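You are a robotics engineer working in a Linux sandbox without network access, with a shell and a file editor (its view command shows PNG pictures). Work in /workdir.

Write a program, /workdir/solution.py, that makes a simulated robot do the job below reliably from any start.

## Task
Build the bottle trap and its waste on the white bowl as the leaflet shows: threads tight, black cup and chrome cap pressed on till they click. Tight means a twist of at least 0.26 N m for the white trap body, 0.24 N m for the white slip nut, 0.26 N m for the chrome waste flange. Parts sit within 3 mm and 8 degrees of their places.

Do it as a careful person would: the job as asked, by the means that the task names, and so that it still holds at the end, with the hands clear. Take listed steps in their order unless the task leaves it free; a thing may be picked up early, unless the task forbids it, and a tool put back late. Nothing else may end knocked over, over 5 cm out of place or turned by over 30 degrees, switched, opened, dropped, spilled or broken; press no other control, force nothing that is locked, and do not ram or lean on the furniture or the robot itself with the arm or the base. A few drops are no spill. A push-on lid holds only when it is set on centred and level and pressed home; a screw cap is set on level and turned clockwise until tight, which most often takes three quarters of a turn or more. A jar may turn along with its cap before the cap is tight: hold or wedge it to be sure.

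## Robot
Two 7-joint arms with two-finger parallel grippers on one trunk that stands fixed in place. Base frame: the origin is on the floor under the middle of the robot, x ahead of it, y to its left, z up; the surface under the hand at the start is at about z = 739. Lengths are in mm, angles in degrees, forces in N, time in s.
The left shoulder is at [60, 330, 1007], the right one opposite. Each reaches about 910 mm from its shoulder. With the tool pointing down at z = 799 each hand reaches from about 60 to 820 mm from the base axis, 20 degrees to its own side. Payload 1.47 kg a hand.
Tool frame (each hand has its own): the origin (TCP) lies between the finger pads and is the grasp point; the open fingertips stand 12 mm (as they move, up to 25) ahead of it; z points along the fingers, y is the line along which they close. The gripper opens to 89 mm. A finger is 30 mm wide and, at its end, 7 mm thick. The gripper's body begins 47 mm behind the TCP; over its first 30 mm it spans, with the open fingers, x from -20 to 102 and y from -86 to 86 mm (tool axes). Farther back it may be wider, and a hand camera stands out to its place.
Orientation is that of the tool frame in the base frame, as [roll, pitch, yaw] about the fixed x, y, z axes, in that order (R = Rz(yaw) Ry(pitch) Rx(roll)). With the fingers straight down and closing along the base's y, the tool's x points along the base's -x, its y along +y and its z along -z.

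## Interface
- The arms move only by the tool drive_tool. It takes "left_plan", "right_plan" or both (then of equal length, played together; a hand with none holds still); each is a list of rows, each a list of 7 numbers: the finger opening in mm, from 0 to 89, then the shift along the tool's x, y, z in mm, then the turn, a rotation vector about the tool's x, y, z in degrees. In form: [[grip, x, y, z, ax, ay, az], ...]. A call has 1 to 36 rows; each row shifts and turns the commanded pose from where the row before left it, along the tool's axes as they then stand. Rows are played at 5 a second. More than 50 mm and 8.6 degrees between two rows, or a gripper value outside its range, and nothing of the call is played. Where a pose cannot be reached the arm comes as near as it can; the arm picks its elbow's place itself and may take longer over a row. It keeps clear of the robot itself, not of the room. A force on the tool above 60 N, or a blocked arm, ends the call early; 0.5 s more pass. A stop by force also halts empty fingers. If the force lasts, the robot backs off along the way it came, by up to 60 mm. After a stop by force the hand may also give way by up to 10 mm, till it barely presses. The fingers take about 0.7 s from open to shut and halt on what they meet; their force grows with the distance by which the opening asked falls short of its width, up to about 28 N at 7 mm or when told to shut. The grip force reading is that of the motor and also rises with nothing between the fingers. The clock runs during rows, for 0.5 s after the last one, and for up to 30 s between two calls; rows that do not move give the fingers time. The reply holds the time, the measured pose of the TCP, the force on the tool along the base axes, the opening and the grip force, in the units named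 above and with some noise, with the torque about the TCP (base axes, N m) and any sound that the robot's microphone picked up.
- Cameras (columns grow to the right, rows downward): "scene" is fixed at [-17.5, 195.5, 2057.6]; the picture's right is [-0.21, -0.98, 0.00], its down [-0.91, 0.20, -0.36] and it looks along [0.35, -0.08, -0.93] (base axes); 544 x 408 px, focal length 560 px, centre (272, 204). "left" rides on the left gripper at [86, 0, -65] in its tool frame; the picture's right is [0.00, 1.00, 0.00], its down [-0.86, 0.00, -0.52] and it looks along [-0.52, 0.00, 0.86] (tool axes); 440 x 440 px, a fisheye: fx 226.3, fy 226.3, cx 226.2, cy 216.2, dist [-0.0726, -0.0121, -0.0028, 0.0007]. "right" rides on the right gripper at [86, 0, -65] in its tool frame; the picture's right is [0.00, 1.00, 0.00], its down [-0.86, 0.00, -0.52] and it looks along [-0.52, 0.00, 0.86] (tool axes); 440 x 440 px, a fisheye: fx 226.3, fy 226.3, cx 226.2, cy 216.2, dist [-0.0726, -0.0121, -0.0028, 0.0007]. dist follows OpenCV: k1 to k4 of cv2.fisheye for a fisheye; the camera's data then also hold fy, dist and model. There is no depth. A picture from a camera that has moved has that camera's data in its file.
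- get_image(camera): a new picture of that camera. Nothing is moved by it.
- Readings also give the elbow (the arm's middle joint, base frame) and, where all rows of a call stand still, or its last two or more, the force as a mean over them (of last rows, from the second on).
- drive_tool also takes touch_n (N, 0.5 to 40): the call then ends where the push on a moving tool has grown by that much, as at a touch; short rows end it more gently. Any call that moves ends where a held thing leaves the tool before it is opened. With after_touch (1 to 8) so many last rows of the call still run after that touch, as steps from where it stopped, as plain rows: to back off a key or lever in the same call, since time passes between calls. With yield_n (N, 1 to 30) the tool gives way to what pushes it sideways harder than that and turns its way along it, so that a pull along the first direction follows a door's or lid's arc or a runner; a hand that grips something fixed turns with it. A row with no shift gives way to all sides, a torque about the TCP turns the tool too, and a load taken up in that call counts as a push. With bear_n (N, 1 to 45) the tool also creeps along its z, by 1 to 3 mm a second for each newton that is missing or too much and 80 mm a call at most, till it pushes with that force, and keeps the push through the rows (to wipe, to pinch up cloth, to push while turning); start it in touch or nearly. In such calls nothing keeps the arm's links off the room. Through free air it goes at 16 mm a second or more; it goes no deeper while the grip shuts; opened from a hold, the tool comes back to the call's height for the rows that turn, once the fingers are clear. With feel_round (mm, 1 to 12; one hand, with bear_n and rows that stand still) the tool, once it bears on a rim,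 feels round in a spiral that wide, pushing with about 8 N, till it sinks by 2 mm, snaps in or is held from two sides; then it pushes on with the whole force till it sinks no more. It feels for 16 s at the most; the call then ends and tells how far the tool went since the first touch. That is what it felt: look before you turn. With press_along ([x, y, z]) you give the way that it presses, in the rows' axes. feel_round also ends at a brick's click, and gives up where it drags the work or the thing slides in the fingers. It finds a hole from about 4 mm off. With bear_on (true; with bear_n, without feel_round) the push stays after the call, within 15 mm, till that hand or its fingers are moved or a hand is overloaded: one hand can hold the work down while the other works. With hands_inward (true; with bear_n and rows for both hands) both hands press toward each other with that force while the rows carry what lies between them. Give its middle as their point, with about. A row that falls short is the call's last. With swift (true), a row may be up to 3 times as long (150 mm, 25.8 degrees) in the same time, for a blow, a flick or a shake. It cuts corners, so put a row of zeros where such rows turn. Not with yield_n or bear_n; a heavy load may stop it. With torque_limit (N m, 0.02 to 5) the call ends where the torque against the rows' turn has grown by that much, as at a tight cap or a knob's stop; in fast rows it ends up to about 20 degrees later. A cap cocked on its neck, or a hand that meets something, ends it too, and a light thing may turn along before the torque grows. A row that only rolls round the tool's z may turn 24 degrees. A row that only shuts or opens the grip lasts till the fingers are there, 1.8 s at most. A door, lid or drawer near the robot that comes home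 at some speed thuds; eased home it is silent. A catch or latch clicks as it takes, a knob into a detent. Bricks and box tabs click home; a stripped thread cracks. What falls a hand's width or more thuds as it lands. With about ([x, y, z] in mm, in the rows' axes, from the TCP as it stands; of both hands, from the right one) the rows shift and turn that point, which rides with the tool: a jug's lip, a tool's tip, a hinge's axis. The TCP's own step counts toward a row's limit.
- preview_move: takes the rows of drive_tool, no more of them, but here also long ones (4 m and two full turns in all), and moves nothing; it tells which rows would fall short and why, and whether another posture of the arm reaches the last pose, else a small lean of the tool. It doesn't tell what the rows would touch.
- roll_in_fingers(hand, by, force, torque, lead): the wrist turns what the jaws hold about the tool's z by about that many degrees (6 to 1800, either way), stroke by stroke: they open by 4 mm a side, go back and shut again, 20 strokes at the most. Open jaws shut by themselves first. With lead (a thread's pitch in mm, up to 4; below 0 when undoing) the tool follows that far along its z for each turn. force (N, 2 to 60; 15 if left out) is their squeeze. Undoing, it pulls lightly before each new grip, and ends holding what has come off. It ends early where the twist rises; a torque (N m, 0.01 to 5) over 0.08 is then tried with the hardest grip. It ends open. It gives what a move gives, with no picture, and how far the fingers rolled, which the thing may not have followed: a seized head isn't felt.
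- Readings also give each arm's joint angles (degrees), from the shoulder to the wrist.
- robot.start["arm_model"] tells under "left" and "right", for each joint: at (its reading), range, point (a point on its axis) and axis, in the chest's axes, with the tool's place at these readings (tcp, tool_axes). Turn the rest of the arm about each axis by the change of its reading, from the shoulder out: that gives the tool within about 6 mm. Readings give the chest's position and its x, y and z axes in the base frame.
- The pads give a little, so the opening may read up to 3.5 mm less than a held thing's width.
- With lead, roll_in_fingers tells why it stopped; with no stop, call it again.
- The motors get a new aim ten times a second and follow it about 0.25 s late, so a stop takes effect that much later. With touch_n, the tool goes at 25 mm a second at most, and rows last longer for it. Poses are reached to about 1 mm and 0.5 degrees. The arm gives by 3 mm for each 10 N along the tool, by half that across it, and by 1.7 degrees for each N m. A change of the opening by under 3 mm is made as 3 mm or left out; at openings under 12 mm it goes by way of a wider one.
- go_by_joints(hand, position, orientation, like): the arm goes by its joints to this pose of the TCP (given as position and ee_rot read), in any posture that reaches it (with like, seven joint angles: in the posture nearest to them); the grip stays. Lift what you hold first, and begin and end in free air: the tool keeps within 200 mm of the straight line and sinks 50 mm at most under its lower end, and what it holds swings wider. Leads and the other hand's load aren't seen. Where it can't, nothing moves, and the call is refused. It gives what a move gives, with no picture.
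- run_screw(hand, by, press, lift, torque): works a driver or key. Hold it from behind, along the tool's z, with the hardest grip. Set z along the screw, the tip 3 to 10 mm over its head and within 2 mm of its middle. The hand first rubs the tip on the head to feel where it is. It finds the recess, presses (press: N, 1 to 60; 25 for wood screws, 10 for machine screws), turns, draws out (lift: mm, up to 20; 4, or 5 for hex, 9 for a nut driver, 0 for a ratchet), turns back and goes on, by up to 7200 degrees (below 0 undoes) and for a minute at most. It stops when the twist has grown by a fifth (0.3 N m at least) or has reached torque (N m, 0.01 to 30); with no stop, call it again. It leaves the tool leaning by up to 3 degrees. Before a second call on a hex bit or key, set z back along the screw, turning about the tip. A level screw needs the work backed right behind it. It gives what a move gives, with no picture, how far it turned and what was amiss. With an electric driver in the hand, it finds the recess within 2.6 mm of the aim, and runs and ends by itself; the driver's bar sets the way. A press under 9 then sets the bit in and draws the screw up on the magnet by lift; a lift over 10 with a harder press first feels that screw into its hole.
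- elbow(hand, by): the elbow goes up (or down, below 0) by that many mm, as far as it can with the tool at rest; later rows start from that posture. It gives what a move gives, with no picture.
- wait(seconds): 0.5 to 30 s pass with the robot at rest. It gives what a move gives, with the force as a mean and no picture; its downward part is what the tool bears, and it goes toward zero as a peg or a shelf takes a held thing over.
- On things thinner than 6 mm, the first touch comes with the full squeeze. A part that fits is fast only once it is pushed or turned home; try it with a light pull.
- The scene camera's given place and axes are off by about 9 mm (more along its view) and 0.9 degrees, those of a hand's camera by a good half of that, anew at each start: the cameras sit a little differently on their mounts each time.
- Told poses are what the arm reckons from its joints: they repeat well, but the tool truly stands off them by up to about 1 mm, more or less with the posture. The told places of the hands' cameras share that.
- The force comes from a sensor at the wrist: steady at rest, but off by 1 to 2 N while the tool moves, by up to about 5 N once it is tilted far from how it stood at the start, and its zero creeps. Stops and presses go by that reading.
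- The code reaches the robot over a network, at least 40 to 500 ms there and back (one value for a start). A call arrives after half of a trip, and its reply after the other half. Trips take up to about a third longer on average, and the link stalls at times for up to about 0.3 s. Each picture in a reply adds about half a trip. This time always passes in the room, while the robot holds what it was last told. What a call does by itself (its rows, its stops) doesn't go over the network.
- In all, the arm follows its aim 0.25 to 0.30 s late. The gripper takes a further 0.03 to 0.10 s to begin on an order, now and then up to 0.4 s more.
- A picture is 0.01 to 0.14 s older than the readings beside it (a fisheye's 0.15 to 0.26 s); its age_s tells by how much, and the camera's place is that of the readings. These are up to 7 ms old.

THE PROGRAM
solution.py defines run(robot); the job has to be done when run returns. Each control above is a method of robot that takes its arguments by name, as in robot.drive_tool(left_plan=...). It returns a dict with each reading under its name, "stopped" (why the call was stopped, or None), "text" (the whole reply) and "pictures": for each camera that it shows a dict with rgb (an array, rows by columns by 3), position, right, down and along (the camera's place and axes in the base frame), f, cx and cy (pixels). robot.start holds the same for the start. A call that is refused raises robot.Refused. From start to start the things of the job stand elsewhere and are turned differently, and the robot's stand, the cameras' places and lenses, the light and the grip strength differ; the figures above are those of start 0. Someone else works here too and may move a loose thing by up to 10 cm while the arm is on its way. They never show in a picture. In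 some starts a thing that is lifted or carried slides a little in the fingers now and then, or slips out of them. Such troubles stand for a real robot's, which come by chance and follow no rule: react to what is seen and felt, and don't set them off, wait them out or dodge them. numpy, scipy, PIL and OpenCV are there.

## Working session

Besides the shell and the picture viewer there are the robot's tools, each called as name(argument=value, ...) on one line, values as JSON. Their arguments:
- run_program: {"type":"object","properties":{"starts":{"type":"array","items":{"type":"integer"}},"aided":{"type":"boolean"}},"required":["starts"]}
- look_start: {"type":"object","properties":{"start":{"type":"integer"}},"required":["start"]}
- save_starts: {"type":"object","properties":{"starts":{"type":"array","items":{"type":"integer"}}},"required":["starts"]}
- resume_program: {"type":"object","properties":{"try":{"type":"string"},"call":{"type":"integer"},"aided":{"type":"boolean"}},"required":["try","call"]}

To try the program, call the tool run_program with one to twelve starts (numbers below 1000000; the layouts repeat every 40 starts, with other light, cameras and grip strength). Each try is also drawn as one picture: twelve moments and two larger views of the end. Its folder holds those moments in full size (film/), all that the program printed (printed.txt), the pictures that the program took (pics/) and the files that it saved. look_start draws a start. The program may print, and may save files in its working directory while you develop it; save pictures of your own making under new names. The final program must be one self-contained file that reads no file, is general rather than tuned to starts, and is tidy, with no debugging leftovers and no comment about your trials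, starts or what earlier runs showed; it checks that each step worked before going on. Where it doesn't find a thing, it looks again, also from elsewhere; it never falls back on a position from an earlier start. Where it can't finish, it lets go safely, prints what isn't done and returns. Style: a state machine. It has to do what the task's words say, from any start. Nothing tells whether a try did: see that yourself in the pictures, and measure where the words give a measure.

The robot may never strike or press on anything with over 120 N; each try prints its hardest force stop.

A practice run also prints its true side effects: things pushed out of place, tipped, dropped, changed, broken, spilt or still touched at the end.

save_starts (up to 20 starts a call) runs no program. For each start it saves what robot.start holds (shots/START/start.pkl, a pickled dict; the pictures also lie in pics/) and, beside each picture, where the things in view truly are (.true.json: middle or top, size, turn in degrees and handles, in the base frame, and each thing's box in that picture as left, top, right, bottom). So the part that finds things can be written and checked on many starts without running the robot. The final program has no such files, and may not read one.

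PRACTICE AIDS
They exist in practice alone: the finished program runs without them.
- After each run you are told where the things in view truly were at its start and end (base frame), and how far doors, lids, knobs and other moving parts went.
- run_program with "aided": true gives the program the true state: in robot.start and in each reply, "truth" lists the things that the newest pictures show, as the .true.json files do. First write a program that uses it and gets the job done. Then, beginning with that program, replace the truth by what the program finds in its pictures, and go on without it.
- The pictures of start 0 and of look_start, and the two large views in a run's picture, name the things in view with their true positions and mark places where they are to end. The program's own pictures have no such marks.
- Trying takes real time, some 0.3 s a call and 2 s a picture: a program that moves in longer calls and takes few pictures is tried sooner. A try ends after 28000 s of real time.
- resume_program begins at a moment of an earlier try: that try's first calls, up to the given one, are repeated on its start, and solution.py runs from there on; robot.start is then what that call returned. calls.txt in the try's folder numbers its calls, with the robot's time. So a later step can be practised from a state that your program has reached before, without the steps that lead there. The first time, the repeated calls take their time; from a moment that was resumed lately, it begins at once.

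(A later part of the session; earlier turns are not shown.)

run_program(starts=[20,21,27,35,19,25,26,28,10,14,30,38], aided=true)

```text
start 20: the program ran to its end; ended at 955 s after 519 calls; force stops 0; side effects: none; picture: runs/031_start20/film.png
truly, at the start (base frame, mm): green bowl seal middle [382.0, 3.0, 763.0], turned -48.0 degrees; grey inlet pipe middle [497.0, 84.0, 806.0], turned -99.0 degrees; blue cone washer middle [399.0, 312.0, 763.0], turned -5.0 degrees; yellow basin gasket middle [557.0, -210.0, 764.0], turned 107.0 degrees; teal hair catcher middle [454.0, -231.0, 780.0], turned -159.0 degrees; white trap body middle [510.0, 292.0, 783.0], turned 0.0 degrees; white slip nut middle [468.0, 0.0, 768.0], turned -120.0 degrees; black waste cup middle [560.0, -30.0, 781.0], turned -152.0 degrees; chrome waste flange middle [492.0, -115.0, 774.0], turned -118.0 degrees; chrome waste cap middle [377.0, -190.0, 767.0], turned -114.0 degrees; white trap bowl middle [555.0, 53.0, 786.0], turned -95.0 degrees; trap parts board middle [510.0, 57.0, 762.0], turned -95.0 degrees
truly, at the end (base frame, mm): grey inlet pipe middle [418.0, 92.0, 806.0], turned -70.0 degrees; blue cone washer middle [399.0, 312.0, 763.0], turned -5.0 degrees; yellow basin gasket middle [556.0, -210.0, 764.0], turned 107.0 degrees; teal hair catcher middle [454.0, -231.0, 780.0], turned -159.0 degrees; white trap body middle [570.0, 34.0, 845.0], turned -45.0 degrees; white slip nut middle [468.0, 0.0, 768.0], turned -120.0 degrees; black waste cup middle [560.0, -30.0, 781.0], turned -152.0 degrees; chrome waste flange middle [492.0, -115.0, 774.0], turned -118.0 degrees; chrome waste cap middle [376.0, -190.0, 767.0], turned -114.0 degrees
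setbacks built 1 t=955 real=1910 screw(body)@278: the white trap body doesn't get tight | locate(body)@332: the white trap body has gone | survey(body)@411: the white trap body isn't to be seen | locate(body)@505: the white trap body has moved | locate(body)@511: the white trap body has moved | locate(body)@517: the white trap body has moved

start 21: the program ran to its end; ended at 1243 s after 755 calls; force stops 1, the hardest at 60 N; side effects: none; picture: runs/031_start21/film.png
truly, at the start (base frame, mm): green bowl seal middle [288.0, 5.0, 761.0], turned -76.0 degrees; grey inlet pipe middle [457.0, -110.0, 804.0], turned 145.0 degrees; blue cone washer middle [286.0, 278.0, 761.0], turned 102.0 degrees; yellow basin gasket middle [505.0, -194.0, 762.0], turned -152.0 degrees; teal hair catcher middle [289.0, -184.0, 778.0], turned 150.0 degrees; white trap body middle [516.0, 262.0, 781.0], turned 115.0 degrees; white slip nut middle [523.0, 113.0, 766.0], turned 134.0 degrees; black waste cup middle [472.0, 3.0, 779.0], turned 83.0 degrees; chrome waste flange middle [355.0, -107.0, 772.0], turned 77.0 degrees; chrome waste cap middle [389.0, -192.0, 766.0], turned -91.0 degrees; white trap bowl middle [446.0, 72.0, 784.0], turned -91.0 degrees; trap parts board middle [401.0, 73.0, 760.0], turned -91.0 degrees; trap leaflet middle [705.0, -9.0, 880.0], turned -88.0 degrees
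truly, at the end (base frame, mm): grey inlet pipe middle [447.0, 73.0, 902.0], turned 134.0 degrees; blue cone washer middle [446.0, 73.0, 886.0], turned 92.0 degrees; yellow basin gasket middle [505.0, -194.0, 762.0], turned -152.0 degrees; teal hair catcher middle [289.0, -184.0, 778.0], turned 150.0 degrees; white trap body middle [457.0, 64.0, 842.0], turned -39.0 degrees; white slip nut middle [523.0, 113.0, 766.0], turned 134.0 degrees; black waste cup middle [472.0, 3.0, 779.0], turned 83.0 degrees; chrome waste flange middle [355.0, -107.0, 772.0], turned 77.0 degrees; chrome waste cap middle [389.0, -192.0, 766.0], turned -91.0 degrees
setbacks built 3 t=1243 real=2384 press(washer)@355: the right arm didn't get there: stopped in row 32 (right hand): the force on the tool passed its limit at 60 N (the readings are fr | survey(washer)@405: the blue cone washer isn't to be seen | survey(washer)@492: the blue cone washer isn't to be seen | survey(washer)@578: the blue cone washer isn't to be seen | survey(washer)@667: the blue cone washer isn't to be seen | survey(washer)@754: the blue cone washer isn't to be seen

start 27: the program ran to its end; ended at 1149 s after 699 calls; force stops 0; side effects: none; picture: runs/031_start27/film.png
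truly, at the start (base frame, mm): green bowl seal middle [323.0, 118.0, 747.0], turned -40.0 degrees; grey inlet pipe middle [419.0, -43.0, 790.0], turned -41.0 degrees; blue cone washer middle [425.0, 337.0, 747.0], turned 69.0 degrees; yellow basin gasket middle [593.0, -175.0, 748.0], turned 59.0 degrees; teal hair catcher middle [384.0, -272.0, 765.0], turned -149.0 degrees; white trap body middle [309.0, 274.0, 766.0], turned -84.0 degrees; white slip nut middle [423.0, 79.0, 753.0], turned -58.0 degrees; black waste cup middle [527.0, -85.0, 766.0], turned -118.0 degrees; chrome waste flange middle [432.0, -158.0, 759.0], turned 59.0 degrees; chrome waste cap middle [472.0, -237.0, 752.0], turned -88.0 degrees; white trap bowl middle [518.0, 30.0, 771.0], turned -88.0 degrees; trap parts board middle [473.0, 28.0, 746.0], turned -88.0 degrees; trap leaflet middle [764.0, -18.0, 867.0], turned -84.0 degrees
truly, at the end (base frame, mm): grey inlet pipe middle [518.0, 29.0, 888.0], turned -69.0 degrees; yellow basin gasket middle [518.0, 30.0, 965.0], turned 89.0 degrees; teal hair catcher middle [518.0, 30.0, 970.0], turned -91.0 degrees; white trap body middle [519.0, 16.0, 829.0], turned -89.0 degrees; white slip nut middle [518.0, 30.0, 871.0], turned -155.0 degrees; black waste cup middle [518.0, 29.0, 941.0], turned -88.0 degrees; chrome waste flange middle [518.0, 29.0, 961.0], turned -8.0 degrees; chrome waste cap middle [518.0, 30.0, 991.0], turned -89.0 degrees
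END built 10 t=1149 real=3075 grasp(gasket)@493: the yellow basin gasket has moved | locate(gasket)@499: the yellow basin gasket has moved

start 35: the program ran to its end; ended at 1048 s after 658 calls; force stops 0; side effects: none; picture: runs/031_start35/film.png
truly, at the start (base frame, mm): green bowl seal middle [559.0, 120.0, 750.0], turned -68.0 degrees; grey inlet pipe middle [454.0, 135.0, 784.0], turned -86.0 degrees; blue cone washer middle [482.0, 222.0, 750.0], turned -118.0 degrees; yellow basin gasket middle [558.0, -8.0, 751.0], turned 17.0 degrees; teal hair catcher middle [583.0, -225.0, 767.0], turned -137.0 degrees; white trap body middle [730.0, 268.0, 769.0], turned -86.0 degrees; white slip nut middle [679.0, 128.0, 755.0], turned -64.0 degrees; black waste cup middle [714.0, -48.0, 768.0], turned 21.0 degrees; chrome waste flange middle [628.0, -91.0, 761.0], turned -152.0 degrees; chrome waste cap middle [650.0, -238.0, 754.0], turned -86.0 degrees; trap parts board middle [640.0, 27.0, 749.0], turned -86.0 degrees; white trap bowl middle [685.0, 30.0, 773.0], turned -86.0 degrees
truly, at the end (base frame, mm): grey inlet pipe middle [685.0, 30.0, 891.0], turned -41.0 degrees; blue cone washer middle [685.0, 30.0, 875.0], turned 159.0 degrees; yellow basin gasket middle [558.0, -8.0, 751.0], turned 17.0 degrees; teal hair catcher middle [583.0, -225.0, 767.0], turned -137.0 degrees; white trap body middle [685.0, 16.0, 831.0], turned -90.0 degrees; white slip nut middle [679.0, 128.0, 755.0], turned -64.0 degrees; black waste cup middle [714.0, -48.0, 768.0], turned 21.0 degrees; chrome waste flange middle [628.0, -91.0, 761.0], turned -152.0 degrees; chrome waste cap middle [650.0, -238.0, 754.0], turned -86.0 degrees
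setbacks built 3 t=1048 real=2297 press(pipe)@334: the left arm didn't get there: stopped in row 3 (left hand): the arm was blocked; the commanded pose is now the measured one | set_on(washer)@433: the blue cone washer doesn't go on | locate(washer)@447: the blue cone washer has gone | survey(washer)@485: the blue cone washer isn't to be seen | survey(washer)@571: the blue cone washer isn't to be seen | survey(washer)@657: the blue cone washer isn't to be seen

start 19: the program ran to its end; ended at 1185 s after 720 calls; force stops 0; side effects: none; picture: runs/031_start19/film.png
truly, at the start (base frame, mm): green bowl seal middle [340.0, -92.0, 756.0], turned 86.0 degrees; grey inlet pipe middle [595.0, 39.0, 802.0], turned 172.0 degrees; blue cone washer middle [397.0, 272.0, 759.0], turned -171.0 degrees; yellow basin gasket middle [407.0, 81.0, 760.0], turned 166.0 degrees; teal hair catcher middle [461.0, -255.0, 776.0], turned 144.0 degrees; white trap body middle [558.0, 223.0, 779.0], turned -105.0 degrees; white slip nut middle [612.0, 134.0, 764.0], turned 102.0 degrees; black waste cup middle [521.0, -77.0, 777.0], turned 40.0 degrees; chrome waste flange middle [414.0, -89.0, 770.0], turned -85.0 degrees; chrome waste cap middle [486.0, -174.0, 764.0], turned -56.0 degrees; white trap bowl middle [535.0, 31.0, 782.0], turned -85.0 degrees; trap parts board middle [490.0, 28.0, 758.0], turned -85.0 degrees
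truly, at the end (base frame, mm): grey inlet pipe middle [535.0, 30.0, 900.0], turned 97.0 degrees; blue cone washer middle [535.0, 30.0, 884.0], turned 118.0 degrees; yellow basin gasket middle [407.0, 81.0, 760.0], turned 166.0 degrees; teal hair catcher middle [461.0, -255.0, 776.0], turned 144.0 degrees; white trap body middle [542.0, 19.0, 840.0], turned -59.0 degrees; white slip nut middle [612.0, 135.0, 764.0], turned 102.0 degrees; black waste cup middle [521.0, -77.0, 777.0], turned 40.0 degrees; chrome waste flange middle [414.0, -89.0, 770.0], turned -85.0 degrees; chrome waste cap middle [486.0, -174.0, 764.0], turned -56.0 degrees
setbacks built 3 t=1185 real=2432 set_on(washer)@408: the blue cone washer doesn't go on | locate(washer)@421: the blue cone washer has gone | survey(washer)@460: the blue cone washer isn't to be seen | survey(washer)@546: the blue cone washer isn't to be seen | survey(washer)@632: the blue cone washer isn't to be seen | survey(washer)@720: the blue cone washer isn't to be seen

start 25: the program ran to its end; ended at 1290 s after 740 calls; force stops 0; side effects: none; picture: runs/031_start25/film.png
truly, at the start (base frame, mm): green bowl seal middle [371.0, 77.0, 753.0], turned 89.0 degrees; grey inlet pipe middle [577.0, -23.0, 796.0], turned -123.0 degrees; blue cone washer middle [286.0, 249.0, 753.0], turned -110.0 degrees; yellow basin gasket middle [599.0, -192.0, 754.0], turned -29.0 degrees; teal hair catcher middle [384.0, -153.0, 771.0], turned -171.0 degrees; white trap body middle [467.0, 350.0, 769.0], turned 41.0 degrees; white slip nut middle [387.0, -17.0, 759.0], turned -47.0 degrees; black waste cup middle [548.0, 94.0, 772.0], turned -21.0 degrees; chrome waste flange middle [477.0,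 -151.0, 765.0], turned 1.0 degrees; chrome waste cap middle [436.0, -288.0, 758.0], turned -143.0 degrees; white trap bowl middle [507.0, 9.0, 777.0], turned -83.0 degrees; trap parts board middle [463.0, 4.0, 752.0], turned -83.0 degrees; trap leaflet middle [781.0, 54.0, 872.0], turned -73.0 degrees
truly, at the end (base frame, mm): grey inlet pipe middle [508.0, 9.0, 894.0], turned -171.0 degrees; yellow basin gasket middle [508.0, 8.0, 971.0], turned -26.0 degrees; teal hair catcher middle [508.0, 8.0, 976.0], turned -125.0 degrees; white trap body middle [509.0, -5.0, 835.0], turned -85.0 degrees; white slip nut middle [508.0, 9.0, 877.0], turned -167.0 degrees; black waste cup middle [508.0, 9.0, 947.0], turned 3.0 degrees; chrome waste flange middle [508.0, 9.0, 967.0], turned -43.0 degrees; chrome waste cap middle [508.0, 8.0, 997.0], turned -158.0 degrees
END built 10 t=1290 real=3572 grasp(nut)@400: the fingers have missed the white slip nut | locate(nut)@409: the white slip nut has moved

start 26: the program ran to its end; ended at 1213 s after 692 calls; force stops 0; side effects: none; picture: runs/031_start26/film.png
truly, at the start (base frame, mm): green bowl seal middle [403.0, 74.0, 741.0], turned 120.0 degrees; grey inlet pipe middle [616.0, 44.0, 787.0], turned 59.0 degrees; blue cone washer middle [695.0, 209.0, 744.0], turned 129.0 degrees; yellow basin gasket middle [418.0, -260.0, 745.0], turned 84.0 degrees; teal hair catcher middle [583.0, -247.0, 761.0], turned -178.0 degrees; white trap body middle [548.0, 265.0, 761.0], turned 45.0 degrees; white slip nut middle [440.0, -158.0, 749.0], turned -77.0 degrees; black waste cup middle [611.0, -332.0, 762.0], turned 85.0 degrees; chrome waste flange middle [549.0, -166.0, 755.0], turned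 24.0 degrees; chrome waste cap middle [533.0, -335.0, 748.0], turned 20.0 degrees; trap parts board middle [563.0, -48.0, 743.0], turned -89.0 degrees; white trap bowl middle [608.0, -48.0, 767.0], turned -89.0 degrees; trap leaflet middle [845.0, -77.0, 863.0], turned -84.0 degrees
truly, at the end (base frame, mm): grey inlet pipe middle [608.0, -48.0, 885.0], turned -135.0 degrees; blue cone washer middle [608.0, -48.0, 869.0], turned -24.0 degrees; yellow basin gasket middle [608.0, -48.0, 962.0], turned 74.0 degrees; teal hair catcher middle [607.0, -48.0, 966.0], turned 179.0 degrees; white trap body middle [608.0, -62.0, 825.0], turned -89.0 degrees; white slip nut middle [608.0, -48.0, 867.0], turned 52.0 degrees; black waste cup middle [608.0, -48.0, 937.0], turned 85.0 degrees; chrome waste flange middle [608.0, -48.0, 957.0], turned 11.0 degrees; chrome waste cap middle [607.0, -48.0, 987.0], turned 5.0 degrees
END built 10 t=1213 real=3311

start 28: the program ran to its end; ended at 1088 s after 670 calls; force stops 0; side effects: tr bowl tipped; picture: runs/031_start28/film.png
truly, at the start (base frame, mm): green bowl seal middle [577.0, 76.0, 749.0], turned -95.0 degrees; grey inlet pipe middle [683.0, 59.0, 792.0], turned 47.0 degrees; blue cone washer middle [547.0, 265.0, 749.0], turned -56.0 degrees; yellow basin gasket middle [661.0, -335.0, 750.0], turned 42.0 degrees; teal hair catcher middle [603.0, -241.0, 767.0], turned -95.0 degrees; white trap body middle [698.0, 199.0, 769.0], turned -63.0 degrees; white slip nut middle [493.0, -194.0, 755.0], turned -104.0 degrees; black waste cup middle [761.0, 66.0, 768.0], turned -167.0 degrees; chrome waste flange middle [586.0, -146.0, 761.0], turned -116.0 degrees; chrome waste cap middle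 [550.0, -315.0, 754.0], turned 121.0 degrees; trap parts board middle [628.0, -29.0, 748.0], turned -96.0 degrees; white trap bowl middle [673.0, -34.0, 773.0], turned -96.0 degrees
truly, at the end (base frame, mm): grey inlet pipe middle [704.0, 127.0, 797.0], turned -173.0 degrees; blue cone washer middle [675.0, -35.0, 749.0], turned -130.0 degrees; yellow basin gasket middle [661.0, -335.0, 750.0], turned 42.0 degrees; teal hair catcher middle [603.0, -241.0, 767.0], turned -95.0 degrees; white trap body middle [701.0, 68.0, 780.0], turned -176.0 degrees; white slip nut middle [493.0, -194.0, 755.0], turned -104.0 degrees; black waste cup middle [772.0, 68.0, 768.0], turned -165.0 degrees; chrome waste flange middle [586.0, -146.0, 761.0], turned -116.0 degrees; chrome waste cap middle [551.0, -315.0, 754.0], turned 121.0 degrees
setbacks built 3 t=1088 real=2208 press(washer)@354: the fingers didn't meet the blue cone washer | press(washer)@365: the fingers didn't meet the blue cone washer | survey(washer)@411: the blue cone washer isn't to be seen | survey(washer)@497: the blue cone washer isn't to be seen | survey(washer)@583: the blue cone washer isn't to be seen | survey(washer)@669: the blue cone washer isn't to be seen

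start 10: the program ran to its end; ended at 1153 s after 695 calls; force stops 0; side effects: none; picture: runs/031_start10/film.png
truly, at the start (base frame, mm): green bowl seal middle [328.0, 117.0, 751.0], turned 69.0 degrees; grey inlet pipe middle [600.0, 166.0, 795.0], turned -99.0 degrees; blue cone washer middle [442.0, 259.0, 752.0], turned 179.0 degrees; yellow basin gasket middle [573.0, -156.0, 753.0], turned 115.0 degrees; teal hair catcher middle [366.0, -62.0, 770.0], turned 105.0 degrees; white trap body middle [459.0, 352.0, 772.0], turned 20.0 degrees; white slip nut middle [349.0, 32.0, 758.0], turned -30.0 degrees; black waste cup middle [319.0, -175.0, 771.0], turned -8.0 degrees; chrome waste flange middle [469.0, -54.0, 764.0], turned 104.0 degrees; chrome waste cap middle [400.0, -184.0, 757.0], turned 30.0 degrees; white trap bowl middle [523.0, 57.0, 776.0], turned -95.0 degrees; trap parts board middle [479.0, 61.0, 751.0], turned -95.0 degrees; trap leaflet middle [790.0, 15.0, 871.0], turned -96.0 degrees
truly, at the end (base frame, mm): grey inlet pipe middle [523.0, 60.0, 893.0], turned -167.0 degrees; yellow basin gasket middle [523.0, 60.0, 970.0], turned -179.0 degrees; white trap body middle [522.0, 47.0, 834.0], turned -97.0 degrees; white slip nut middle [523.0, 61.0, 876.0], turned -63.0 degrees; black waste cup middle [523.0, 60.0, 946.0], turned -7.0 degrees; chrome waste flange middle [523.0, 60.0, 966.0], turned 102.0 degrees; chrome waste cap middle [523.0, 60.0, 996.0], turned 75.0 degrees
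END built 10 t=1152 real=3113

start 14: the program ran to its end; ended at 1260 s after 698 calls; force stops 0; side effects: none; picture: runs/031_start14/film.png
truly, at the start (base frame, mm): green bowl seal middle [684.0, 0.0, 758.0], turned 23.0 degrees; grey inlet pipe middle [569.0, -91.0, 801.0], turned -27.0 degrees; blue cone washer middle [700.0, 236.0, 758.0], turned 31.0 degrees; yellow basin gasket middle [681.0, -316.0, 759.0], turned 38.0 degrees; teal hair catcher middle [493.0, -251.0, 776.0], turned -177.0 degrees; white trap body middle [577.0, 213.0, 778.0], turned 105.0 degrees; white slip nut middle [468.0, 83.0, 764.0], turned 143.0 degrees; black waste cup middle [592.0, 84.0, 777.0], turned -155.0 degrees; chrome waste flange middle [465.0, -129.0, 770.0], turned -148.0 degrees; chrome waste cap middle [587.0, -226.0, 763.0], turned 94.0 degrees; trap parts board middle [566.0, -12.0, 757.0], turned -89.0 degrees; white trap bowl middle [611.0, -11.0, 782.0], turned -89.0 degrees
truly, at the end (base frame, mm): grey inlet pipe middle [610.0, -13.0, 899.0], turned -177.0 degrees; yellow basin gasket middle [610.0, -13.0, 976.0], turned 38.0 degrees; teal hair catcher middle [610.0, -13.0, 980.0], turned -117.0 degrees; white trap body middle [611.0, -26.0, 839.0], turned -89.0 degrees; white slip nut middle [611.0, -13.0, 881.0], turned -103.0 degrees; black waste cup middle [610.0, -13.0, 951.0], turned -155.0 degrees; chrome waste flange middle [610.0, -13.0, 971.0], turned -143.0 degrees; chrome waste cap middle [610.0, -13.0, 1002.0], turned 78.0 degrees
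END built 10 t=1260 real=3553

start 30: the program ran to its end; ended at 1511 s after 745 calls; force stops 0; side effects: none; picture: runs/031_start30/film.png
truly, at the start (base frame, mm): green bowl seal middle [614.0, -157.0, 750.0], turned 172.0 degrees; grey inlet pipe middle [629.0, -234.0, 793.0], turned 131.0 degrees; blue cone washer middle [445.0, 207.0, 750.0], turned -119.0 degrees; yellow basin gasket middle [369.0, -134.0, 751.0], turned -55.0 degrees; teal hair catcher middle [415.0, -221.0, 767.0], turned -96.0 degrees; white trap body middle [602.0, 194.0, 770.0], turned -84.0 degrees; white slip nut middle [419.0, -12.0, 755.0], turned 14.0 degrees; black waste cup middle [634.0, 51.0, 768.0], turned 83.0 degrees; chrome waste flange middle [492.0, -168.0, 761.0], turned -145.0 degrees; chrome waste cap middle [513.0, -267.0, 755.0], turned 77.0 degrees; white trap bowl middle [563.0, -39.0, 773.0], turned -96.0 degrees; trap parts board middle [519.0, -35.0, 749.0], turned -96.0 degrees; trap leaflet middle [790.0, -134.0, 869.0], turned -98.0 degrees
truly, at the end (base frame, mm): grey inlet pipe middle [563.0, -39.0, 891.0], turned 6.0 degrees; yellow basin gasket middle [563.0, -40.0, 968.0], turned -82.0 degrees; teal hair catcher middle [393.0, -299.0, 767.0], turned -93.0 degrees; white trap body middle [561.0, -53.0, 831.0], turned -96.0 degrees; white slip nut middle [563.0, -39.0, 873.0], turned 122.0 degrees; black waste cup middle [563.0, -39.0, 943.0], turned 84.0 degrees; chrome waste flange middle [563.0, -39.0, 963.0], turned -173.0 degrees; chrome waste cap middle [513.0, -267.0, 755.0], turned 77.0 degrees; trap parts board middle [519.0, -35.0, 749.0], turned -96.0 degrees; white trap bowl middle [563.0, -39.0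, 773.0], turned -8.0 degrees; trap leaflet middle [790.0, -134.0, 869.0], turned -98.0 degrees
setbacks built 8 t=1510 real=4384 press(pipe)@305: the grey inlet pipe stands -8.2 mm off its place | set_on(washer)@402: the blue cone washer doesn't go on | locate(washer)@415: the blue cone washer has gone | survey(washer)@454: the blue cone washer isn't to be seen | press(cup)@603: the black waste cup stands -2.1 mm off its place | locate(catcher)@745: the teal hair catcher has moved

start 38: the program ran to its end; ended at 1433 s after 717 calls; force stops 0; side effects: none; picture: runs/031_start38/film.png
truly, at the start (base frame, mm): green bowl seal middle [486.0, 176.0, 748.0], turned 14.0 degrees; grey inlet pipe middle [568.0, 103.0, 791.0], turned -68.0 degrees; blue cone washer middle [586.0, 191.0, 748.0], turned -144.0 degrees; yellow basin gasket middle [529.0, -231.0, 749.0], turned 135.0 degrees; teal hair catcher middle [367.0, -224.0, 765.0], turned -34.0 degrees; white trap body middle [455.0, 358.0, 768.0], turned 169.0 degrees; white slip nut middle [302.0, -217.0, 753.0], turned 3.0 degrees; black waste cup middle [562.0, -65.0, 766.0], turned -5.0 degrees; chrome waste flange middle [374.0, -87.0, 759.0], turned 102.0 degrees; chrome waste cap middle [428.0, -213.0, 753.0], turned -92.0 degrees; white trap bowl middle [493.0, 50.0, 771.0], turned -92.0 degrees; trap parts board middle [448.0, 52.0, 747.0], turned -92.0 degrees
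truly, at the end (base frame, mm): grey inlet pipe middle [493.0, 50.0, 889.0], turned -105.0 degrees; yellow basin gasket middle [493.0, 50.0, 966.0], turned 134.0 degrees; white trap body middle [493.0, 37.0, 829.0], turned -95.0 degrees; white slip nut middle [494.0, 50.0, 871.0], turned -55.0 degrees; black waste cup middle [493.0, 50.0, 941.0], turned 21.0 degrees; chrome waste flange middle [493.0, 50.0, 961.0], turned 103.0 degrees; chrome waste cap middle [494.0, 50.0, 992.0], turned -92.0 degrees
END built 10 t=1432 real=3742 grasp(cup)@470: the fingers have missed the black waste cup | locate(cup)@477: the black waste cup has moved
```

```bash
cd /workdir && seg(){ awk -v a="$2" -v b="$3" '/^==/{on=($4>=a && $4<b)} on' runs/031_start$1/log.txt | cut -c1-170; }; for s in 19 26; do echo "#### $s"; a=$(grep -m1 '== set_on washer' runs/031_start$s/log.txt | awk '{print $4}'); seg $s $a $((a+1)) | head -42; done
```

```text
#### 19
== set_on washer 348 593s real 1395
    . 349 595s l go<approach 3 [398.3 265.2 911.3] F [-1.3 -1.4 -0.4] Tz -0.16 g 19.1  j3=1
    . 350 598s l go<approach J [ 529.5   27.3 1012.8] F [-2.5  0.8 -1.7] Tz -0.25 g 19.1 dq0 j3=0
    . 351 600s l go<approach 2 [529.4  25.8 992.3] F [-2.5  0.8 -1.7] Tz -0.25 g 19.1  j3=0
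   fit see_load washer 0.92 moved [ 0.  0. -0.] true [534.0, 30.0, 968.0] z208 yaw130 t1 err [-0.2  0.2  0.1] t0.5 yaw-59
   fit see_load washer 0.93 moved [-0.   0.  -0.1] true [534.0, 30.0, 968.0] z208 yaw130 t1 err [-0.2  0.3 -0. ] t1.2 yaw-59
   fit see_load washer 0.76 moved [ -2.   -2.  -11.6] true [534.0, 30.0, 968.0] z208 yaw130 t1 err [ -2.7  -2.3 -11.6] t8.5 yaw-59
   support 0.83 [-0.1  0.2  0. ] true [534.0, 31.0, 900.0] z97 yaw97 t0 err [0.3 0.3 0.2] t0.0 yaw0
    . 354 602s l set_on<run 2 [530.3  27.9 981.4] F [-2.4  0.8 -1.9] Tz -0.23 g 19.1  j3=0
    . 355 604s l lower<set_on 5 [530.4  27.1 975.9] F [-2.1  0.5 -1.2] Tz -0.24 g 19.5  j3=0 stopped in row 5 (left hand): TOUCH
    . 356 606s l lower<set_on 3 [530.2  27.5 975.8] F [-2.1  0.6 -1.1] Tz -0.24 g 19.5  j3=0 stopped in row 3 (left hand): TOUCH
    . 357 607s l lower<set_on 2 [530.1  26.8 977.1] F [-2.6  0.7 -1.9] Tz -0.25 g 19.9  j3=0
    . 358 608s l lower<set_on 4 [530.4  26.5 975.4] F [-2.6  0.9 -0.2] Tz -0.23 g 19.9  j3=0 stopped in row 4 (left hand): TOUCH
    . 359 609s l lower<set_on 2 [530.1  28.3 977.2] F [-2.4  0.9 -1.4] Tz -0.24 g 19.9  j3=0
    . 360 611s l lower<set_on 3 [530.2  27.7 975.2] F [-2.3  0.7 -0.9] Tz -0.24 g 19.5  j3=0 stopped in row 3 (left hand): TOUCH
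    . 361 612s l lower<set_on 2 [528.9  28.  977.1] F [-2.3  1.  -1.7] Tz -0.25 g 19.9  j3=0
    . 362 613s l lower<set_on 3 [528.8  27.9 975.5] F [-2.3  0.7 -1. ] Tz -0.20 g 19.5  j3=0 stopped in row 3 (left hand): TOUCH
    . 363 614s l lower<set_on 2 [528.7  26.6 977.2] F [-2.7  0.7 -1.8] Tz -0.26 g 19.9  j3=0
    . 364 616s l lower<set_on 4 [528.9  26.2 975.5] F [-2.5  0.6 -0.6] Tz -0.22 g 19.9  j3=0 stopped in row 4 (left hand): TOUCH
    . 365 617s l lower<set_on 2 [530.5  26.7 977.2] F [-2.2  0.5 -1.7] Tz -0.20 g 19.9  j3=0
    . 366 619s l lower<set_on 4 [530.7  26.3 975.6] F [-2.4  1.1 -0.5] Tz -0.23 g 19.9  j3=0 stopped in row 4 (left hand): TOUCH
    . 367 620s l lower<set_on 2 [531.3  27.1 976.7] F [-2.   0.9 -1.9] Tz -0.21 g 19.9  j3=0
    . 368 622s l lower<set_on 4 [531.3  26.7 975.6] F [-2.6  0.8 -0.4] Tz -0.21 g 19.9  j3=0 stopped in row 4 (left hand): TOUCH
    . 369 623s l lower<set_on 2 [531.1  28.7 977.2] F [-2.5  0.5 -1.6] Tz -0.22 g 19.9  j3=0
    . 370 624s l lower<set_on 4 [531.3  27.9 975.4] F [-2.8  0.9 -1. ] Tz -0.27 g 19.5  j3=0 stopped in row 4 (left hand): TOUCH
    . 371 626s l lower<set_on 2 [530.1  29.5 977.8] F [-2.5  0.8 -1.3] Tz -0.25 g 19.9  j3=0
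    . 372 627s l lower<set_on 4 [530.   29.2 975.5] F [-2.8  1.  -0.3] Tz -0.25 g 19.9  j3=0 stopped in row 4 (left hand): TOUCH
    . 373 628s l lower<set_on 2 [528.7  29.5 977. ] F [-2.3  0.9 -2.1] Tz -0.24 g 19.9  j3=0
    . 374 630s l lower<set_on 4 [529.   29.  975.5] F [-2.8  1.3 -0.4] Tz -0.27 g 19.9  j3=0 stopped in row 4 (left hand): TOUCH
    . 375 631s l lower<set_on 2 [527.1  27.5 977.1] F [-2.6  0.7 -1.4] Tz -0.25 g 19.9  j3=0
    . 376 633s l lower<set_on 4 [528.1  27.1 975.6] F [-2.9  0.9 -0.1] Tz -0.24 g 19.9  j3=0 stopped in row 4 (left hand): TOUCH
    . 377 634s l lower<set_on 2 [527.7  27.3 977.5] F [-2.6  0.4 -1.6] Tz -0.22 g 19.9  j3=1
    . 378 635s l lower<set_on 4 [527.6  26.4 975.7] F [-2.5  1.  -0.4] Tz -0.23 g 19.9  j3=1 stopped in row 4 (left hand): TOUCH
    . 379 636s l lower<set_on 2 [528.7  25.4 977.3] F [-2.8  0.4 -1.3] Tz -0.23 g 19.9  j3=1
    . 380 638s l lower<set_on 4 [529.3  25.2 975.7] F [-2.7  0.6 -0.6] Tz -0.24 g 19.9  j3=1 stopped in row 4 (left hand): TOUCH
    . 381 639s l lower<set_on 2 [530.3  26.1 977.2] F [-2.4  0.9 -1.8] Tz -0.24 g 19.9  j3=1
    . 382 641s l lower<set_on 4 [530.9  25.6 975.5] F [-2.6  1.  -0.4] Tz -0.23 g 19.9  j3=1 stopped in row 4 (left hand): TOUCH
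    . 383 642s l lower<set_on 2 [530.   26.4 976.2] F [-2.4  0.8 -1.5] Tz -0.23 g 19.9  j3=1
    . 384 644s l lower<set_on 4 [530.5  25.7 975.6] F [-2.8  0.9 -0.3] Tz -0.24 g 19.9  j3=1 stopped in row 4 (left hand): TOUCH
    . 385 645s l lower<set_on 2 [532.5  28.1 977.2] F [-2.1  0.6 -1.9] Tz -0.20 g 19.9  j3=0
    . 386 646s l lower<set_on 4 [532.7  27.5 975.6] F [-2.8  0.7 -0.6] Tz -0.22 g 19.9  j3=0 stopped in row 4 (left hand): TOUCH
    . 387 647s l lower<set_on 2 [531.8  28.1 977.1] F [-2.4  0.7 -1.7] Tz -0.23 g 19.9  j3=0
#### 26
== set_on washer 330 585s real 1387
    . 331 587s l go<approach 4 [618.  224.7 887.3] F [ 2.2 -1.9  2.4] Tz 0.12 g 19.2  j3=4
    . 332 590s l go<approach J [ 601.3  -46.3 1057.4] F [ 2.3 -1.8  2.3] Tz 0.16 g 19.2 dq2 j3=2
    . 333 592s l go<approach 5 [601.3 -46.1 976.9] F [ 2.4 -1.9  2.3] Tz 0.16 g 19.2  j3=-1
   fit see_load washer 0.87 moved [-0.6 -0.   0. ] true [608.0, -46.0, 953.0] z208 yaw144 t1 err [-0.6  0.  -0.7] t0.5 yaw-75
   fit see_load washer 0.87 moved [-0.7 -0.   0.2] true [608.0, -46.0, 953.0] z208 yaw144 t1 err [-0.6  0.  -0.5] t1.7 yaw-75
   fit see_load washer 0.87 moved [-0.7 -0.   0.2] true [608.0, -46.0, 953.0] z208 yaw144 t1 err [-0.6  0.  -0.5] t1.7 yaw-75
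   support 0.86 [-0.4 -0.3 -0. ] true [609.0, -47.0, 885.0] z98 yaw30 t0 err [-1.2  0.4 -0.1] t0.0 yaw0
    . 336 594s l set_on<run 2 [601.7 -46.4 965.8] F [ 2.2 -1.7  1.9] Tz 0.17 g 19.2  j3=-2
    . 337 596s l lower<set_on 5 [601.6 -46.8 955.5] F [ 2.6 -1.7  3.1] Tz 0.16 g 20.4  j3=-2 stopped in row 5 (left hand): TOUCH
    . 338 598s l bear<set_on 3 [602.5 -45.6 952.1] F [ 3.2 -2.1  9.6] Tz 0.15 g 20.8  j3=-2
    . 339 600s l bear<set_on 2 [602.1 -46.6 952.7] F [ 2.8 -1.5  2.7] Tz 0.13 g 20.4  j3=-2
    . 340 601s l set_grip<let_go 1 [601.6 -47.  952.9] F [ 2.4 -1.5  2.4] Tz 0.14 g 0.0  j3=-2
    . 341 602s l back_out<let_go 3 [601.6 -46.4 992.3] F [ 2.2 -1.6  2.2] Tz 0.14 g 0.0  j3=-0
```

```bash
cd /workdir && for s in 20 21 27 35 19 25 26 28 10 14 30 38; do echo "#### $s"; awk '/^==/{on=($2=="set_on" && $3=="washer")} on' runs/031_start$s/log.txt | grep -E 'lower' | awk '{n++; if(n<=2) print; l=$0} END{print n, l}' | cut -c1-150; done
```

```text
#### 20
 
#### 21
    . 345 560s r lower<set_on 5 [451.1  68.9 972.7] F [ 0.9 -0.7  2.1] Tz -0.01 g 20.1  j3=2 stopped in row 5 (right hand): TOUCH
1     . 345 560s r lower<set_on 5 [451.1  68.9 972.7] F [ 0.9 -0.7  2.1] Tz -0.01 g 20.1  j3=2 stopped in row 5 (right hand): TOUCH
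#### 27
    . 330 549s l lower<set_on 5 [514.8  24.  959.1] F [-0.6  0.3  0.8] Tz -0.01 g 19.9  j3=0 stopped in row 5 (left hand): TOUCH
1     . 330 549s l lower<set_on 5 [514.8  24.  959.1] F [-0.6  0.3  0.8] Tz -0.01 g 19.9  j3=0 stopped in row 5 (left hand): TOUCH
#### 35
    . 380 659s l lower<set_on 5 [680.   27.1 966.6] F [ 2.7 -1.8  0.9] Tz 0.27 g 19.5  j3=-1 stopped in row 5 (left hand): TOUCH
    . 381 661s l lower<set_on 3 [679.8  27.1 966. ] F [ 3.3 -2.1  7.4] Tz 0.27 g 20.1  j3=-1
54     . 433 714s l lower<set_on 1 [681.6  26.  965.8] F [ 2.  -1.   8.1] Tz 0.27 g 20.1  j3=-1
#### 19
    . 355 604s l lower<set_on 5 [530.4  27.1 975.9] F [-2.1  0.5 -1.2] Tz -0.24 g 19.5  j3=0 stopped in row 5 (left hand): TOUCH
    . 356 606s l lower<set_on 3 [530.2  27.5 975.8] F [-2.1  0.6 -1.1] Tz -0.24 g 19.5  j3=0 stopped in row 3 (left hand): TOUCH
54     . 408 676s l lower<set_on 3 [531.6  25.8 975.5] F [-2.7  0.7 -0.9] Tz -0.21 g 19.5  j3=1 stopped in row 3 (left hand): TOUCH
#### 25
    . 361 626s r lower<set_on 5 [510.6   2.9 964.9] F [-0.6 -0.1  1.1] Tz -0.06 g 20.0  j3=2 stopped in row 5 (right hand): TOUCH
1     . 361 626s r lower<set_on 5 [510.6   2.9 964.9] F [-0.6 -0.1  1.1] Tz -0.06 g 20.0  j3=2 stopped in row 5 (right hand): TOUCH
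#### 26
    . 337 596s l lower<set_on 5 [601.6 -46.8 955.5] F [ 2.6 -1.7  3.1] Tz 0.16 g 20.4  j3=-2 stopped in row 5 (left hand): TOUCH
1     . 337 596s l lower<set_on 5 [601.6 -46.8 955.5] F [ 2.6 -1.7  3.1] Tz 0.16 g 20.4  j3=-2 stopped in row 5 (left hand): TOUCH
#### 28
    . 344 598s l lower<set_on 5 [669.9 -30.1 959.2] F [0.6 1.3 0.9] Tz -0.14 g 19.6  j3=5
1     . 344 598s l lower<set_on 5 [669.9 -30.1 959.2] F [0.6 1.3 0.9] Tz -0.14 g 19.6  j3=5
#### 10
    . 334 563s l lower<set_on 5 [527.6  66.3 962.8] F [-1.   0.2  1.4] Tz 0.10 g 20.0  j3=2 stopped in row 5 (left hand): TOUCH
1     . 334 563s l lower<set_on 5 [527.6  66.3 962.8] F [-1.   0.2  1.4] Tz 0.10 g 20.0  j3=2 stopped in row 5 (left hand): TOUCH
#### 14
    . 345 622s l lower<set_on 5 [605.2 -12.9 973.5] F [0.  0.  0.5] Tz 0.01 g 19.6  j3=-0 stopped in row 5 (left hand): TOUCH
    . 346 623s l lower<set_on 2 [605.2 -10.8 970.8] F [0.3 0.  2.3] Tz 0.00 g 20.0  j3=-1
2     . 346 623s l lower<set_on 2 [605.2 -10.8 970.8] F [0.3 0.  2.3] Tz 0.00 g 20.0  j3=-1
#### 30
    . 349 714s r lower<set_on 5 [559.5 -35.5 966.3] F [ 0.9 -0.4  0.7] Tz -0.03 g 19.5  j3=-2 stopped in row 5 (right hand): TOUCH
    . 350 716s r lower<set_on 3 [559.2 -35.7 966.2] F [ 0.6 -0.1  1.1] Tz -0.03 g 19.5  j3=-2 stopped in row 3 (right hand): TOUCH
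54     . 402 801s r lower<set_on 3 [561.2 -36.9 966.4] F [ 1.1 -0.5  0.8] Tz -0.03 g 20.1  j3=-2 stopped in row 3 (right hand): TOUCH
#### 38
    . 339 688s l lower<set_on 5 [491.2  55.5 964.3] F [1.6 0.8 1.2] Tz -0.16 g 19.6  j3=6 stopped in row 5 (left hand): TOUCH
    . 340 690s l lower<set_on 3 [492.5  55.8 963.2] F [1.5 0.7 7.5] Tz -0.15 g 19.6  j3=6
12     . 350 703s l lower<set_on 1 [492.8  55.4 963.1] F [2.3 1.5 8. ] Tz -0.19 g 20.0  j3=6
```

```bash
cd /workdir && for s in 19 35 21 30; do echo "#### $s"; awk '/^==/{on=($3=="washer" && ($2=="inspect"||$2=="check"))} on' runs/031_start$s/log.txt | grep -E '^==|fit' | awk '/^==/{if(b)print b; print; b="";m=-1} /fit/{if($4>m){m=$4;b=$0}} END{print b}' | cut -c1-170; done; echo; for s in 26 27 25 10 14 38; do awk '/^==/{on=($3=="washer" && $2=="check")} on' runs/031_start$s/log.txt | grep fit | cut -c1-170; done
```

```text
#### 19
== inspect washer 460 748s real 1831
   fit find_on_stack washer 0.48 moved [ 1.  -0.6 -1.2] true [535.0, 30.0, 884.0] z124 yaw118 t0 err [ 0.3  0.7 -0.7] t0.2 yaw0
== inspect washer 546 889s real 2027
   fit find_on_stack washer 0.49 moved [ 1.1 -0.7 -5.6] true [535.0, 30.0, 884.0] z124 yaw118 t0 err [0.4 0.6 0.9] t0.4 yaw0
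== inspect washer 632 1030s real 2225
   fit find_on_stack washer 0.55 moved [ 0.8 -0.8 -1.7] true [535.0, 30.0, 884.0] z124 yaw118 t0 err [ 0.1  0.6 -1.1] t0.2 yaw0
#### 35
== inspect washer 485 779s real 1916
   fit find_on_stack washer 0.45 moved [ 0.6  0.2 -5.6] true [685.0, 30.0, 875.0] z124 yaw159 t0 err [-0.3  0.4  0.9] t0.3 yaw-0
== inspect washer 571 912s real 2105
   fit find_on_stack washer 0.47 moved [ 0.5  0.1 -6.2] true [685.0, 30.0, 875.0] z124 yaw159 t0 err [-0.4  0.3  0.3] t0.4 yaw-0
#### 21
== inspect washer 356 582s real 1439
   fit find_on_stack washer 0.38 moved [-0.4  0.6 -5.3] true [446.0, 73.0, 886.0] z124 yaw92 t0 err [0.5 0.3 1.3] t0.5 yaw-0
== inspect washer 405 645s real 1538
   fit find_on_stack washer 0.40 moved [-0.5  0.4 -5.8] true [446.0, 73.0, 886.0] z124 yaw92 t0 err [0.4 0.1 0.9] t0.5 yaw-0
== inspect washer 492 785s real 1747
   fit find_on_stack washer 0.41 moved [-0.5  0.5 -6. ] true [446.0, 73.0, 886.0] z124 yaw92 t0 err [0.3 0.2 0.7] t0.2 yaw-0
== inspect washer 578 933s real 1952
   fit find_on_stack washer 0.42 moved [-0.4  0.5 -5.5] true [446.0, 73.0, 886.0] z124 yaw92 t0 err [0.5 0.3 1.1] t0.5 yaw-0
== inspect washer 667 1087s real 2166
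   fit find_on_stack washer 0.43 moved [-0.5  0.5 -5.5] true [446.0, 73.0, 886.0] z124 yaw92 t0 err [0.4 0.2 1.1] t0.3 yaw-0
#### 30
== inspect washer 454 893s real 2345
   fit find_on_stack washer 0.56 moved [ 0.6  0.6 -6.1] true [564.0, -39.0, 875.0] z124 yaw130 t0 err [ 0.5 -0.2  0.6] t0.8 yaw-0
== check washer 471 939s real 2453
   fit find_on_stack washer 0.46 moved [ 0.3  0.9 -1.1] true [564.0, -39.0, 875.0] z124 yaw130 t0 err [ 0.2  0.1 -0.4] t0.3 yaw-0

   fit find_on_stack washer 0.40 moved [ 0.3 -0.  -1.3] true [608.0, -47.0, 869.0] z125 yaw141 t0 err [ 0.1  0.4 -1.1] t0.2 yaw-0
   fit find_on_stack washer 0.44 moved [ 0.8 -0.4 -0.8] true [518.0, 30.0, 872.0] z125 yaw-1 t0 err [ 0.4 -0.4  0.3] t0.3 yaw-0
   fit find_on_stack washer 0.43 moved [ 0.1 -0.5 -1.3] true [507.0, 9.0, 878.0] z125 yaw-140 t0 err [ 0.6 -1.1 -0.1] t0.2 yaw0
   fit find_on_stack washer 0.44 moved [-0.2  0.1 -0.9] true [523.0, 61.0, 877.0] z125 yaw-169 t0 err [ 1.2  0.9 -0.4] t0.2 yaw-0
   fit find_on_stack washer 0.39 moved [ 0.5 -0.3 -1.5] true [611.0, -12.0, 883.0] z124 yaw46 t0 err [-0.1 -0.1 -0.8] t0.1 yaw0
   fit find_on_stack washer 0.41 moved [ 0.3  0.4 -0.8] true [493.0, 50.0, 873.0] z124 yaw121 t0 err [-0.3  0.5 -0.2] t0.2 yaw-0
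```

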